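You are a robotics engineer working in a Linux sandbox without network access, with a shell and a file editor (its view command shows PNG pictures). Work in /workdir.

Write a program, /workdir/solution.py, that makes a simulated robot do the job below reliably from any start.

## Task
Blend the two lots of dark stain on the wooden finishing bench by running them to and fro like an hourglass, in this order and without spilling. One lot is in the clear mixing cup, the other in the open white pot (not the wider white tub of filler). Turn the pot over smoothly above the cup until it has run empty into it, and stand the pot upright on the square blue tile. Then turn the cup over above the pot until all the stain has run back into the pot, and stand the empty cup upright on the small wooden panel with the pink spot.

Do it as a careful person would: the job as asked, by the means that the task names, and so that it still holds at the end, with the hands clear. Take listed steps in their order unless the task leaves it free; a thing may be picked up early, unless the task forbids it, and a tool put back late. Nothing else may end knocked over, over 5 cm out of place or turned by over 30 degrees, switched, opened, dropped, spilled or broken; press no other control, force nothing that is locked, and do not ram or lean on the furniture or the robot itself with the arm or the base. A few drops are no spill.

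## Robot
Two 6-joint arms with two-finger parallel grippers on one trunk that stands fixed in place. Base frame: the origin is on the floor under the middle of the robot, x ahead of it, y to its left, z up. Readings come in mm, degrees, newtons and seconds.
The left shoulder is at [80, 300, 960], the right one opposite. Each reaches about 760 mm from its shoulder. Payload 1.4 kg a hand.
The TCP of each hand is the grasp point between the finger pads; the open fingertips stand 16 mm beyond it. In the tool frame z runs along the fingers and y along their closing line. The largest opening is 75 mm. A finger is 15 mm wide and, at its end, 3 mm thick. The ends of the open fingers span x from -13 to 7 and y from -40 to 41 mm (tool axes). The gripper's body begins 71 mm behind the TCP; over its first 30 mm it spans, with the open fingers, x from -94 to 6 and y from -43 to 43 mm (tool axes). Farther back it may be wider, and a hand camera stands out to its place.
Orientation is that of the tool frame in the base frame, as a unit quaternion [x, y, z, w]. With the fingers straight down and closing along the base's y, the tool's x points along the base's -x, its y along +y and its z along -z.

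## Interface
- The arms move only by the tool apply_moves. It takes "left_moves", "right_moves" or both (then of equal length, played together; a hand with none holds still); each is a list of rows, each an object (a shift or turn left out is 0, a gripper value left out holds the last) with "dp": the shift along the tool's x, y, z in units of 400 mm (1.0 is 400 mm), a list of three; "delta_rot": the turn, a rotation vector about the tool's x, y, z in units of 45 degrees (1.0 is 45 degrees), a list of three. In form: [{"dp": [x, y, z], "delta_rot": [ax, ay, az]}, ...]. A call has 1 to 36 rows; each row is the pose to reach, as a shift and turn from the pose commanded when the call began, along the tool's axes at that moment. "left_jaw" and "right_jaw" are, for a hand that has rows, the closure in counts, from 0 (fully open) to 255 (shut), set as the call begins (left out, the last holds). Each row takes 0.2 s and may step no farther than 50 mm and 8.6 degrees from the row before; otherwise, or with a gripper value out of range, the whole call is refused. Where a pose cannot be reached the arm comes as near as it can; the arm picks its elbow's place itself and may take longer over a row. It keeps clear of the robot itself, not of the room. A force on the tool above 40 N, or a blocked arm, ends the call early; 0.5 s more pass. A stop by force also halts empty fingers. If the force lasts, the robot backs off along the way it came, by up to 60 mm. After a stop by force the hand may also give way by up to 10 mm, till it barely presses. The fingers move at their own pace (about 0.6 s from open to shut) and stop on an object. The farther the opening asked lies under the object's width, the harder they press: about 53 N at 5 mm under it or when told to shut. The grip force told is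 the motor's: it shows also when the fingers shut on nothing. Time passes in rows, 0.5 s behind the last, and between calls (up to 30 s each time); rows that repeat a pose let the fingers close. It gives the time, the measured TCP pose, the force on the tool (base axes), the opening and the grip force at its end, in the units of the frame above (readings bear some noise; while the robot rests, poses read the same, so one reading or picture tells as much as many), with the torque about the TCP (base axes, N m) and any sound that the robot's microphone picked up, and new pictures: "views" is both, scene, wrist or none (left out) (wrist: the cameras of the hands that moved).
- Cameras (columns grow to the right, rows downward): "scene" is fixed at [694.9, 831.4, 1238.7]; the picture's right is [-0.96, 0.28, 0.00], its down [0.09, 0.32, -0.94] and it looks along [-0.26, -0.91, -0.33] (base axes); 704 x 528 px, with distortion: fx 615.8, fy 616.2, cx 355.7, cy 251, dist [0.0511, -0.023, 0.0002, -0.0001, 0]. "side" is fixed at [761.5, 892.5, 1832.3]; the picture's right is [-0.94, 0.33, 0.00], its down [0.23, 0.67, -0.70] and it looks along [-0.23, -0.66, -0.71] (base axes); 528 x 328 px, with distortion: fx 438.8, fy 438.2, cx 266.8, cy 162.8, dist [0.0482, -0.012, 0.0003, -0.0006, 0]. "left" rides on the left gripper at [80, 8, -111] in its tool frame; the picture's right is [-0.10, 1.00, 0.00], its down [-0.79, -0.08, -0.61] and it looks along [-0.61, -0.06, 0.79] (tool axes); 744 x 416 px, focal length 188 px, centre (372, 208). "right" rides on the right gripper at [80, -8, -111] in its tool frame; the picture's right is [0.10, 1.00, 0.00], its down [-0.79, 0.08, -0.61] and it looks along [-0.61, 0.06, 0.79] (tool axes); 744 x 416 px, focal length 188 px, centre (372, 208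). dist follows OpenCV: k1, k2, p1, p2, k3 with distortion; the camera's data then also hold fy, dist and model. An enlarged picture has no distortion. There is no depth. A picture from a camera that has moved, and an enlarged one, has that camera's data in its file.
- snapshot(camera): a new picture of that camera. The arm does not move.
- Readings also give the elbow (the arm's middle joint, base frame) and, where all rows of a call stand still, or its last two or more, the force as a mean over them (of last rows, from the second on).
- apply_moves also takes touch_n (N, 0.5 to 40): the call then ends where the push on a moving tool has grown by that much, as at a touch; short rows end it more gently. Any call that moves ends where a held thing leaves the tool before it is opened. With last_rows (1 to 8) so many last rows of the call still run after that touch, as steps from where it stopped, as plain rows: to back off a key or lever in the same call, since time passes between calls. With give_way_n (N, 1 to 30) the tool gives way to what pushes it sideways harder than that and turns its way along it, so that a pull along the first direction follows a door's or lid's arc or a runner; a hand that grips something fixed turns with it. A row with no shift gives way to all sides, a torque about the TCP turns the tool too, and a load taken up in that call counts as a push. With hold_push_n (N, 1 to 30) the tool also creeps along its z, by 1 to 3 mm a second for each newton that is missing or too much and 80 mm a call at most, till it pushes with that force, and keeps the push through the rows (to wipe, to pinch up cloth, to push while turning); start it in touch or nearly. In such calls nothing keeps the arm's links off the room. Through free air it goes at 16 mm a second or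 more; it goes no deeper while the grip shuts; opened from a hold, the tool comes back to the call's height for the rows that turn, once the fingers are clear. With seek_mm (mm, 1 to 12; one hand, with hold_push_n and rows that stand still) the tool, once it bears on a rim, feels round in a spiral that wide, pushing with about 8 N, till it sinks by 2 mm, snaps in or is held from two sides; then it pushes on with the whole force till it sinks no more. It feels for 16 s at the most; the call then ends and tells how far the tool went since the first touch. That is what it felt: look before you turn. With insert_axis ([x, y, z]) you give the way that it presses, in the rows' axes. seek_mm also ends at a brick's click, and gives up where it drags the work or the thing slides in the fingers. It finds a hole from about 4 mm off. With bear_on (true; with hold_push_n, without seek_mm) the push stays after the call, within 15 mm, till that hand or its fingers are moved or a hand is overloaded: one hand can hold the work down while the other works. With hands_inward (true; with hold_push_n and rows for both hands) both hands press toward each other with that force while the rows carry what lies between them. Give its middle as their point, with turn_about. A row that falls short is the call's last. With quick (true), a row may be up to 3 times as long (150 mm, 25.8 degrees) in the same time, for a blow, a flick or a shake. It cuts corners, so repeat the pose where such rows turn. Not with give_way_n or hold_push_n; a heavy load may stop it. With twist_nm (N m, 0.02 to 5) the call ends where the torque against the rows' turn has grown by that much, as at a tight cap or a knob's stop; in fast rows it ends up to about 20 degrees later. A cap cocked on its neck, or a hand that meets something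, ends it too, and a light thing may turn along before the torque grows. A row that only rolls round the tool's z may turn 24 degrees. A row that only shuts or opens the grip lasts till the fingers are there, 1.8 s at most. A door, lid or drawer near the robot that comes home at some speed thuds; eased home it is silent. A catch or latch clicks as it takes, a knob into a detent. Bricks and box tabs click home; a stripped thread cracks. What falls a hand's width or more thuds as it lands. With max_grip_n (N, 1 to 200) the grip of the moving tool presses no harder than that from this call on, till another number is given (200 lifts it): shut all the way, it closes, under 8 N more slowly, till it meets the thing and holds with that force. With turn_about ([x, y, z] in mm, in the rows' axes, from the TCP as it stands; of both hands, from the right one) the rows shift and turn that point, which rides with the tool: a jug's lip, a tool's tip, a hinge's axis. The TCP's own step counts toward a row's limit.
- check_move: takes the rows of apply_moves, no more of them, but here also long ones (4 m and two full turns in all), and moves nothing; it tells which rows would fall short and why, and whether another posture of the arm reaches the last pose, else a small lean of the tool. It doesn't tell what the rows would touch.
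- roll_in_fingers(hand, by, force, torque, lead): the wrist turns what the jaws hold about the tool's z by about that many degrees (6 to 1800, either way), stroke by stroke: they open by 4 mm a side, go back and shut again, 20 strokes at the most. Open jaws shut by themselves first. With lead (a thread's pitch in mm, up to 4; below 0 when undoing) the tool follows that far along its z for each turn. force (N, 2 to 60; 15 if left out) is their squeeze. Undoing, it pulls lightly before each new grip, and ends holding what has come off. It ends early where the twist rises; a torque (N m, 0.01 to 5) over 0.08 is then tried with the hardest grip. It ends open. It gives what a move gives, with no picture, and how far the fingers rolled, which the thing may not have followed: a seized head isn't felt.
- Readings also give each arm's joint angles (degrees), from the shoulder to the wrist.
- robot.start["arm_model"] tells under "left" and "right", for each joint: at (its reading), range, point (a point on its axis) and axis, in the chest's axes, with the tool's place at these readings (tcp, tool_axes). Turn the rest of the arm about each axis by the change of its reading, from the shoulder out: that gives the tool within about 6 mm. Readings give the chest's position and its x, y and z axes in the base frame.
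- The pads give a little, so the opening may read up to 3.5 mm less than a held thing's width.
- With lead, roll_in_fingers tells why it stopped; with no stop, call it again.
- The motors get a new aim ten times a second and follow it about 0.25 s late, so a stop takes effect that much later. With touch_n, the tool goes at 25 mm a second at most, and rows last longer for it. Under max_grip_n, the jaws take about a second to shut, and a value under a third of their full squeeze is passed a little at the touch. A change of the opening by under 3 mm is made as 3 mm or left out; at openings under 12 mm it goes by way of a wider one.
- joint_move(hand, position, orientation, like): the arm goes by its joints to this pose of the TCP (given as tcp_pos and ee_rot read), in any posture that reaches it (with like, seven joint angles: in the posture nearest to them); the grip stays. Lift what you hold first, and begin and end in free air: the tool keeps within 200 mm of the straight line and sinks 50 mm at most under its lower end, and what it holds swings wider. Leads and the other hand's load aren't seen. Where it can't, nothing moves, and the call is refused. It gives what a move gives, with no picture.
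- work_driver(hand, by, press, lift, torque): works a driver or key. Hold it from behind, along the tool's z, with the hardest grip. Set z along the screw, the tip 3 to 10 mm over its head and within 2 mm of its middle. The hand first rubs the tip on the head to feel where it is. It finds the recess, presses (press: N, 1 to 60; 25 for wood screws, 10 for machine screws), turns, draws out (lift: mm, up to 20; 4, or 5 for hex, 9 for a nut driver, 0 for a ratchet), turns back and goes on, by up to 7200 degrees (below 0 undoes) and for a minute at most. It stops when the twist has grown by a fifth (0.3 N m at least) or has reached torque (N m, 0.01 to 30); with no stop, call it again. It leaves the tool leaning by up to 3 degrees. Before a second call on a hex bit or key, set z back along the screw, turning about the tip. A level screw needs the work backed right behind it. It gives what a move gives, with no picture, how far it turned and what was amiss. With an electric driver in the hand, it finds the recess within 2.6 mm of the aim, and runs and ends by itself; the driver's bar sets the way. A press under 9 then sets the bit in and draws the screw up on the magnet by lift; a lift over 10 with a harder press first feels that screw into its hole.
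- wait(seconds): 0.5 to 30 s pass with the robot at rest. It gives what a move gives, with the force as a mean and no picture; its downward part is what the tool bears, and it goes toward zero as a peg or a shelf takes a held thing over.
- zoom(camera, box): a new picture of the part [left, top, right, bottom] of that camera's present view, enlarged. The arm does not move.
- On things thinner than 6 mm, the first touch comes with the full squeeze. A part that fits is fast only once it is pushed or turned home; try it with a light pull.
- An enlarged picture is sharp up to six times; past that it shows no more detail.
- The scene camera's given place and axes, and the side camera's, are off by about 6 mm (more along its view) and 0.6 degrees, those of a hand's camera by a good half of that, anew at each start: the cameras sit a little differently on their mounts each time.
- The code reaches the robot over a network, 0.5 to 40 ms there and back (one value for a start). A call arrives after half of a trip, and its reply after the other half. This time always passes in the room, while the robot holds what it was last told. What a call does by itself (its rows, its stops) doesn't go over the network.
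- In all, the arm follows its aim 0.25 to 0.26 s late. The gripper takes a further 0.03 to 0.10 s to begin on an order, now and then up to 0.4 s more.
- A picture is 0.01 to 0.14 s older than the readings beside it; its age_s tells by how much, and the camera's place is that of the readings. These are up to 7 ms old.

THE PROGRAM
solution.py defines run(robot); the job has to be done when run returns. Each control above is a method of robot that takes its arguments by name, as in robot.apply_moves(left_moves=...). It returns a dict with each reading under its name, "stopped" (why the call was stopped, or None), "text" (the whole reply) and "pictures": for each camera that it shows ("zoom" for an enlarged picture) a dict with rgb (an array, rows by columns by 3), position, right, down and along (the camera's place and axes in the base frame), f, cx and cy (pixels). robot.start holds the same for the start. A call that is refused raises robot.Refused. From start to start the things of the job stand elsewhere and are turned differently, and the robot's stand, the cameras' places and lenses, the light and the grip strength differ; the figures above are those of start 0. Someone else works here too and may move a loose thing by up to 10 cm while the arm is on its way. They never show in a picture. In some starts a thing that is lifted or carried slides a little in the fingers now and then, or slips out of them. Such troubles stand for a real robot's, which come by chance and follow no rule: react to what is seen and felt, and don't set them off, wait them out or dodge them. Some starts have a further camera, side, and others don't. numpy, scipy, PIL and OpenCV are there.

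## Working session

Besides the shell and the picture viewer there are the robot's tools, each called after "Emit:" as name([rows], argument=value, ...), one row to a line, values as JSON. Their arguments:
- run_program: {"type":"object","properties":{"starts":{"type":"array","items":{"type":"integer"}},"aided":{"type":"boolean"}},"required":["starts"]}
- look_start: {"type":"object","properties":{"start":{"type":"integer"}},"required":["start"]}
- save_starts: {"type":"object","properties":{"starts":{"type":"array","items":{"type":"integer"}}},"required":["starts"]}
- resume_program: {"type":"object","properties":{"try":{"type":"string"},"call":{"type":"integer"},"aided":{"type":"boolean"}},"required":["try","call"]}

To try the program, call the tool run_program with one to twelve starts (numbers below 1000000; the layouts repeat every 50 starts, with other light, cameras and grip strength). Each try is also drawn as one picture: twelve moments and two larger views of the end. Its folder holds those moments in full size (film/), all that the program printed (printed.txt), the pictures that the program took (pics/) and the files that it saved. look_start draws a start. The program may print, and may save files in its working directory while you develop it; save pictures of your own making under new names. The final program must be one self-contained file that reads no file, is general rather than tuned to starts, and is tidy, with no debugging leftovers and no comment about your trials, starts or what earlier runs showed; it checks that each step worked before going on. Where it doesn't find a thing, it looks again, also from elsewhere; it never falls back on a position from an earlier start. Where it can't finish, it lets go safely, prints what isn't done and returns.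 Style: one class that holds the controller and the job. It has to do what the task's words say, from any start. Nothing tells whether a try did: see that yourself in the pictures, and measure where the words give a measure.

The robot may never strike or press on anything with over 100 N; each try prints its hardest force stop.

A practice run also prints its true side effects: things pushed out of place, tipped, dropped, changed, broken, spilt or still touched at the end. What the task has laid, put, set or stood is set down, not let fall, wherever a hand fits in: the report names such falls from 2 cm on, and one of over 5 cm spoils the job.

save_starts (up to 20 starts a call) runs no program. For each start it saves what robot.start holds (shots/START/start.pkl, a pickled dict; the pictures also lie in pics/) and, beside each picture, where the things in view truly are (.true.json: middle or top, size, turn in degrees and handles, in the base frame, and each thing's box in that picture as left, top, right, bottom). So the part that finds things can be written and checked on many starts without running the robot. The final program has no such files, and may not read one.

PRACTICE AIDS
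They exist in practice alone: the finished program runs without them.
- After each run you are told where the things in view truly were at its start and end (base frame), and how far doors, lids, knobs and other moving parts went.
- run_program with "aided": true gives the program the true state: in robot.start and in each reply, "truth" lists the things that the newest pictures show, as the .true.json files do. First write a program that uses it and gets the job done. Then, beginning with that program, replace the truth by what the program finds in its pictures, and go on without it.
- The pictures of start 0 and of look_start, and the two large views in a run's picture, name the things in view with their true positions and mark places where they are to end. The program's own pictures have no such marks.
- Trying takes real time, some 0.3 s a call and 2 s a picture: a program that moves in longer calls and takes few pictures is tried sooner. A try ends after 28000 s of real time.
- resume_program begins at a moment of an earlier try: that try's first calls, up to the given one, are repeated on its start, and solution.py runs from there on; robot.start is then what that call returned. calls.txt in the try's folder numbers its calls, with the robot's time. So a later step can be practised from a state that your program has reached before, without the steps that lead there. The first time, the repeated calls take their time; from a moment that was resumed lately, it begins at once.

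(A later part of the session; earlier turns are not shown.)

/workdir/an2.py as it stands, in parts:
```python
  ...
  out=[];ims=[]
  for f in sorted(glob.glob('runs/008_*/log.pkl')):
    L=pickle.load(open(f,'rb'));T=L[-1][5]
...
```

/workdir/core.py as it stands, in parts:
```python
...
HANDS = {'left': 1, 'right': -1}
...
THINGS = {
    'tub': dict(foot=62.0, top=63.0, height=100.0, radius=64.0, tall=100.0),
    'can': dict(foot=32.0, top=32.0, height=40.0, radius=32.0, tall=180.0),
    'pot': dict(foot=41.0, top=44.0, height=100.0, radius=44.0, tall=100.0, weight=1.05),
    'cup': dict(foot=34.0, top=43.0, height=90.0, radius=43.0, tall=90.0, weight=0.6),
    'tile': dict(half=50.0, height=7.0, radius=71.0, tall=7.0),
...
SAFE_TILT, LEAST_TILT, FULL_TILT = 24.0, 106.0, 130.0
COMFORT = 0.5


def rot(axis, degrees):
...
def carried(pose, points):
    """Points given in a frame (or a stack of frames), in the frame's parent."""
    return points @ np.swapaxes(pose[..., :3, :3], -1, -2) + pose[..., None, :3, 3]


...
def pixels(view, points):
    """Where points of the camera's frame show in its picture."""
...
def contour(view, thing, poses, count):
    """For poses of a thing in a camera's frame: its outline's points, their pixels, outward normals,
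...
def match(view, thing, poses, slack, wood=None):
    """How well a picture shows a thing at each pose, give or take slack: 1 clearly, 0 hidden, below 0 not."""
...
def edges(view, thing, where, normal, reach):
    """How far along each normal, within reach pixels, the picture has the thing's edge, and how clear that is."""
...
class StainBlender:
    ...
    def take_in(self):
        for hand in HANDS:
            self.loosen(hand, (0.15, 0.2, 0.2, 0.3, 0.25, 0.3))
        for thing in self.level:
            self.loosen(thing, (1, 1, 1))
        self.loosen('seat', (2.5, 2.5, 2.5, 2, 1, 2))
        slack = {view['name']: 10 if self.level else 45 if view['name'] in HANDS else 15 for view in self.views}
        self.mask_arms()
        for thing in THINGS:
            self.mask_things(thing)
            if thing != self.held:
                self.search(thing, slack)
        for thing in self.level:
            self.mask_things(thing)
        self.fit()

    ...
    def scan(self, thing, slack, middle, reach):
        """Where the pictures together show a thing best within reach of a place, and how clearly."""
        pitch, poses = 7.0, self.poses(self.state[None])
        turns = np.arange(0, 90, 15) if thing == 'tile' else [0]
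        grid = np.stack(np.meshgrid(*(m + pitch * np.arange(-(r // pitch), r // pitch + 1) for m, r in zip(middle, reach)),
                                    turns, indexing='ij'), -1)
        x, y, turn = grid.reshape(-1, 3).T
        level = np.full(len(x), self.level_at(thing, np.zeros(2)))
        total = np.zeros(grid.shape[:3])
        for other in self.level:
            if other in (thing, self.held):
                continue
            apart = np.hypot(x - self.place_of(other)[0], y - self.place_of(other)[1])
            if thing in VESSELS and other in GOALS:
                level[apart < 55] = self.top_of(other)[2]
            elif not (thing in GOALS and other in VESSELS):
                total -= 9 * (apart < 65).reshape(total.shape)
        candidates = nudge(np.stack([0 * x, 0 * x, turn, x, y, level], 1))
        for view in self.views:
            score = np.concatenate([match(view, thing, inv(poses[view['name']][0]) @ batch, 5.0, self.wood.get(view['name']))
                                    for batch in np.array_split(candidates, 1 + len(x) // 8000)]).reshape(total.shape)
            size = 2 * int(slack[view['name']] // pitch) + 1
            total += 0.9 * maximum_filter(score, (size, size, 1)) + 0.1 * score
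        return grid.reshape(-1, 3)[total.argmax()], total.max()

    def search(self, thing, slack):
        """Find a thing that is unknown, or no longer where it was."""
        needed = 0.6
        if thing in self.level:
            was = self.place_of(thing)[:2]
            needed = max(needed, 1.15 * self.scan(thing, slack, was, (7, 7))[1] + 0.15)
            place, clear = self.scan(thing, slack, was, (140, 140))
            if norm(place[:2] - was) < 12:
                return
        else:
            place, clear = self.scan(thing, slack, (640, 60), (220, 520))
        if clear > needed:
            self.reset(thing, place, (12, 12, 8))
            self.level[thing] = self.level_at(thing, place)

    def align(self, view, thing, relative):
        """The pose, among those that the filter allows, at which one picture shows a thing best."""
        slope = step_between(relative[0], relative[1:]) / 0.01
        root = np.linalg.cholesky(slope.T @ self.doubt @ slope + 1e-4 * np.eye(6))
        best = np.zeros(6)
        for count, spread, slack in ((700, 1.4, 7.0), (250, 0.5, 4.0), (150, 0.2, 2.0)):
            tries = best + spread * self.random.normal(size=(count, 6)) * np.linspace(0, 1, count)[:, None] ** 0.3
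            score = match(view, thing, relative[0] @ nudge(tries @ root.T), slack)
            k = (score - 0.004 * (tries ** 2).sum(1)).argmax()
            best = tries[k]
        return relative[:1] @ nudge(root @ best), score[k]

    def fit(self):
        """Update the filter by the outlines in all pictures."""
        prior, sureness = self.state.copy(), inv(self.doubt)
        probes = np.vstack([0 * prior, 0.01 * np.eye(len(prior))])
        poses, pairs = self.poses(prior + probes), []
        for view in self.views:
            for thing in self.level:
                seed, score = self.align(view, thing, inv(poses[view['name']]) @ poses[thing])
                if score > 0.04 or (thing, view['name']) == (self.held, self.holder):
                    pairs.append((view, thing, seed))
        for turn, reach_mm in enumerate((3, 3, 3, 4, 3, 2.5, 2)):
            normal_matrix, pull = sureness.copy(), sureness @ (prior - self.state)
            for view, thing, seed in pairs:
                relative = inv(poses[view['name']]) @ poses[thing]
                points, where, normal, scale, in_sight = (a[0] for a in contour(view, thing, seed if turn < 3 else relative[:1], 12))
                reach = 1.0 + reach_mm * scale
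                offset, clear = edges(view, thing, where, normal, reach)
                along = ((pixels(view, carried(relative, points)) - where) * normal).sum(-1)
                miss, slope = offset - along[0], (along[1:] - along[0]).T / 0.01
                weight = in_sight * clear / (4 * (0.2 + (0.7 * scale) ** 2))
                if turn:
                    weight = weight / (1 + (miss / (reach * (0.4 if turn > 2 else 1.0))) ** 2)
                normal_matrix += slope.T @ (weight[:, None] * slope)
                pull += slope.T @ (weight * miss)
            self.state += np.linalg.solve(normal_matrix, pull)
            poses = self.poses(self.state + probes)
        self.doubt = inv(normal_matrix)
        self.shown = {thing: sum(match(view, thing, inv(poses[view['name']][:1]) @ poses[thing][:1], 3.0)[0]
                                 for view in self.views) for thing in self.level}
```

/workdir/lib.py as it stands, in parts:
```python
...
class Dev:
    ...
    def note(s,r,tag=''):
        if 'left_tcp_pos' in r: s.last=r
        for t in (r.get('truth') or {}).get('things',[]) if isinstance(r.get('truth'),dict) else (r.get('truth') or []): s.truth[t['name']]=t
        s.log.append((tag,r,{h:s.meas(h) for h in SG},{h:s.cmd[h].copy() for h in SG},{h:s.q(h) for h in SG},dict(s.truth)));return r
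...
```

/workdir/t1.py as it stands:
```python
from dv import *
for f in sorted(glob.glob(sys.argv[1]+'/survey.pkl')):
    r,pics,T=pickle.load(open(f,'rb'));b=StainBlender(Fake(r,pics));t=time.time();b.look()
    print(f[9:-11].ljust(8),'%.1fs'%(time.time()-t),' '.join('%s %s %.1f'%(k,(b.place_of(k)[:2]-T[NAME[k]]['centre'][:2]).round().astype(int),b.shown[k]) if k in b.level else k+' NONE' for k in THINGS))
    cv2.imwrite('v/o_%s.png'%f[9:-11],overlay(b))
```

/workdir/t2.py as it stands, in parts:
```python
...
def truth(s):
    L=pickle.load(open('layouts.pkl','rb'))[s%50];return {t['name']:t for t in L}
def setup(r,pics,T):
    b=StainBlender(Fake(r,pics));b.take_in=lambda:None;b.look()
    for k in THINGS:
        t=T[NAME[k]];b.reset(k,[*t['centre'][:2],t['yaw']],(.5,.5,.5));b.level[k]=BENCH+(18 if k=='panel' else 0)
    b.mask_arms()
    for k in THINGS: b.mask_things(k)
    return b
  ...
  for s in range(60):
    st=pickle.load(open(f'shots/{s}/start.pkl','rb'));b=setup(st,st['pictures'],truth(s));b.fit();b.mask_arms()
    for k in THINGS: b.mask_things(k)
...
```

```bash
cd /workdir && python3 - <<'E'
s=open('core.py').read()
a=s.index("    def fit(self):")
s=s[:a]+'''    def fit(self):
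        """Update the filter by the outlines in all pictures: first by the clear ones, then by all that agree."""
        prior, sureness = self.state.copy(), inv(self.doubt)
        probes = np.vstack([0 * prior, PROBE * np.eye(len(prior))])
        pairs = [(view, thing) for view in self.views for thing in self.level]
        seeds = {}
        for turn, reach_mm in enumerate((3, 3, 3, 4, 3, 2.5, 2)):
            poses = self.poses(self.state + probes)
            normal_matrix, pull = sureness.copy(), sureness @ (prior - self.state)
            for k, (view, thing) in enumerate(pairs):
                relative = inv(poses[view['name']]) @ poses[thing]
                if turn == 0:
                    seeds[k] = self.align(view, thing, relative)
                guess, score = seeds[k] if turn < 3 else (relative[:1], match(view, thing, relative[:1], 4.0)[0])
                if score < (0.3 if turn < 3 else 0.05) and (thing, view['name']) != (self.held, self.holder):
                    continue
                points, where, normal, scale, in_sight = (a[0] for a in contour(view, thing, guess, 12))
                reach = 1.0 + reach_mm * scale
                offset, clear = edges(view, thing, where, normal, reach)
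                along = ((pixels(view, carried(relative, points)) - where) * normal).sum(-1)
                miss, slope = offset - along[0], (along[1:] - along[0]).T / PROBE
                weight = in_sight * clear / (0.8 + 2 * scale ** 2)
                weight = weight / (1 + (miss / (reach * (4.0, 1.5, 0.8, 0.4)[min(turn, 3)])) ** 2)
                normal_matrix += slope.T @ (weight[:, None] * slope)
                pull += slope.T @ (weight * miss)
            self.state += np.linalg.solve(normal_matrix, pull)
        self.doubt = inv(normal_matrix)
        poses = self.poses(self.state[None])
        self.shown = {thing: {view['name']: match(view, thing, inv(poses[view['name']]) @ poses[thing], 3.0)[0]
                              for view in self.views} for thing in self.level}
'''
s=s.replace("relative[1:]) / 0.01","relative[1:]) / PROBE").replace("COMFORT = 0.5\n","COMFORT = 0.5\nPROBE = 0.01\n")
s=s.replace("total += 0.9 * maximum_filter(score, (size, size, 1)) + 0.1 * score","score = np.maximum(score, -0.15)\n            total += 0.9 * maximum_filter(score, (size, size, 1)) + 0.1 * score").replace("needed = 0.6","needed = 0.4")
s=s.replace("else 15 for view","else 22 for view")
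open('core.py','w').write(s)
E
sed -i 's/b.shown\[k\])/sum(b.shown[k].values()))/' t1.py; python3 t1.py 'runs/009*'
```

```text
start10  3.9s tub [-5 -3] 1.1 can [-5 -6] 2.0 pot [-5  2] 2.9 cup [-5 -1] 1.5 tile [-7  1] 1.5 panel [-5  1] 2.1
start11  3.8s tub [-2  3] 1.8 can [-3  0] 1.2 pot [-4  3] 2.6 cup [-5 -1] 1.2 tile [-4  5] 1.3 panel [-4  2] 1.9
start14  3.6s tub [1 1] 1.4 can [-4  0] 1.8 pot [-3  4] 2.5 cup [-2  1] 1.2 tile [-2  4] 0.9 panel [-2  3] 1.2
start16  3.4s tub [-2 -2] 1.8 can [ -6 -18] 1.5 pot [-5 -2] 2.3 cup [-4 -2] 1.6 tile [-8 -3] 1.6 panel [-3 -1] 2.6
start19  3.6s tub [ 0 -2] 1.6 can [  2 -27] 1.5 pot [ 1 -3] 2.1 cup [ 0 -2] 1.6 tile [-3 -4] 1.4 panel [-1 -2] 1.6
start2   3.5s tub [-3 -4] 1.7 can [  6 -19] 2.0 pot [ 0 -5] 2.2 cup [ 0 -5] 1.4 tile [-1 -6] 2.9 panel [-4 -4] -0.1
start24  3.5s tub [0 3] 1.2 can [  3 -14] 2.0 pot [ 3 -2] 1.7 cup [3 2] 2.1 tile [ 2 -2] 1.5 panel [0 3] 1.9
start26  3.4s tub [-3 -7] 1.6 can [ -6 -24] 1.4 pot [-7 -7] 1.8 cup [-6 -4] 2.0 tile [-9 -5] 2.0 panel [-5 -3] 1.9
start27  3.3s tub [-3  4] 1.8 can [-5 -6] 1.7 pot [-4  5] 1.9 cup [-4  5] 1.8 tile [-5  5] 1.7 panel [-4  5] 1.6
start29  3.3s tub [-6 -2] 2.0 can [ 5 -1] 1.9 pot [-2  4] 2.0 cup [3 4] 0.7 tile [2 1] 2.4 panel [-4  1] 1.9
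start6   3.2s tub [ 0 -1] 1.8 can [ -1 -27] 1.2 pot [ 0 -5] 2.2 cup [ 1 -2] 2.5 tile [-1 -4] 1.6 panel [-1 -1] 2.3
start9   3.2s tub [ 5 -1] 1.8 can [  6 -11] 2.2 pot [ 5 -4] 1.8 cup [ 6 -1] 2.0 tile [ 6 -2] 1.2 panel [ 3 -1] 0.3
```

```bash
cd /workdir && cat > t5.py <<'E'
from dv import *
from t2 import setup,truth
np.set_printoptions(precision=2)
THINGS['can']['height']=float(sys.argv[1])
S={}
def stats(b,tag):
    P=b.poses(b.state[None])
    for v in b.views:
        for k in THINGS:
            rel=inv(P[v['name']])@P[k]
            if match(v,k,rel,4)[0]<.2: continue
            pts,w,n,sc,vis=(a[0] for a in contour(v,k,rel,12));off,cl=edges(v,k,w,n,1+(8 if k=='can' else 3)*sc)
            o=np.where(vis&(cl>.2),off/sc,np.nan).reshape(4,3,4)
            near='near' if sc.mean()>.75 else 'hand' if v['name'] in HANDS else 'fix'
            S.setdefault((k,near),[]).append([np.nanmean(o[0]),np.nanmean([o[1,0],o[3,2]]),np.nanmean([o[1,2],o[3,0]]),np.nanmean(o[2])])
import warnings;warnings.simplefilter('ignore')
for s in range(0,60,3):
    st=pickle.load(open(f'shots/{s}/start.pkl','rb'));b=setup(st,st['pictures'],truth(s));b.fit();stats(b,'')
for f in sorted(glob.glob('runs/008_*/log.pkl')):
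    L=pickle.load(open(f,'rb'));T=L[-1][5];last=L[0][1]
    for tag,r,M,C,Q,_ in L:
        if 'left_tcp_pos' in r: last=r
        if tag.startswith('pre '): b=setup(last,r['pictures'],T);b.fit();b.fit();stats(b,'')
for k in sorted(S): print(k,len(S[k]),'base, low side, high side, rim:',np.nanmedian(S[k],0),np.nanstd(S[k],0))
E
python3 t5.py 50
```

```text
('can', 'fix') 28 base, low side, high side, rim: [-3.32 -0.61  0.84  2.06] [0.86 0.65 1.62 2.25]
('can', 'hand') 32 base, low side, high side, rim: [-3.72 -1.04 -0.09  0.74] [1.27 0.67 0.36 1.14]
('can', 'near') 8 base, low side, high side, rim: [-1.77 -0.16  0.22  2.94] [1.7  0.23 0.23 0.83]
('cup', 'fix') 28 base, low side, high side, rim: [-1.61 -2.    1.16  0.06] [0.78 0.68 1.14 0.83]
('cup', 'hand') 56 base, low side, high side, rim: [-1.03 -1.64  0.21 -0.28] [0.89 0.73 0.7  0.94]
('cup', 'near') 53 base, low side, high side, rim: [-0.88 -1.43  0.26  0.04] [1.05 0.65 0.75 0.87]
('panel', 'fix') 25 base, low side, high side, rim: [-0.19 -1.09 -1.09 -1.68] [0.5  0.38 0.38 0.54]
('panel', 'hand') 38 base, low side, high side, rim: [ 0.06 -1.08 -1.08 -1.23] [0.45 0.61 0.61 0.53]
('panel', 'near') 24 base, low side, high side, rim: [-0.1  -0.7  -0.7  -1.29] [0.33 0.23 0.23 0.38]
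('pot', 'fix') 38 base, low side, high side, rim: [0.4  0.01 1.21 0.11] [0.6  0.87 0.77 0.97]
('pot', 'hand') 52 base, low side, high side, rim: [ 0.27 -0.31  1.12  0.29] [0.72 0.55 0.49 1.12]
('pot', 'near') 54 base, low side, high side, rim: [ 0.07 -0.25  1.    0.15] [0.66 0.47 0.54 0.63]
('tile', 'fix') 35 base, low side, high side, rim: [-0.39 -0.7  -0.58 -0.29] [1.09 1.29 1.28 1.22]
('tile', 'hand') 50 base, low side, high side, rim: [-0.78 -1.39 -1.27 -0.91] [1.43 0.76 0.8  1.53]
('tile', 'near') 18 base, low side, high side, rim: [-0.96 -0.58 -0.55 -0.53] [0.69 1.07 0.99 0.41]
('tub', 'fix') 24 base, low side, high side, rim: [2.02 2.02 0.64 0.72] [0.59 0.86 1.12 0.9 ]
('tub', 'hand') 33 base, low side, high side, rim: [0.73 2.59 2.28 1.2 ] [0.67 0.59 0.67 0.73]
('tub', 'near') 43 base, low side, high side, rim: [0.79 0.91 0.6  0.21] [0.66 0.8  0.66 0.68]
```

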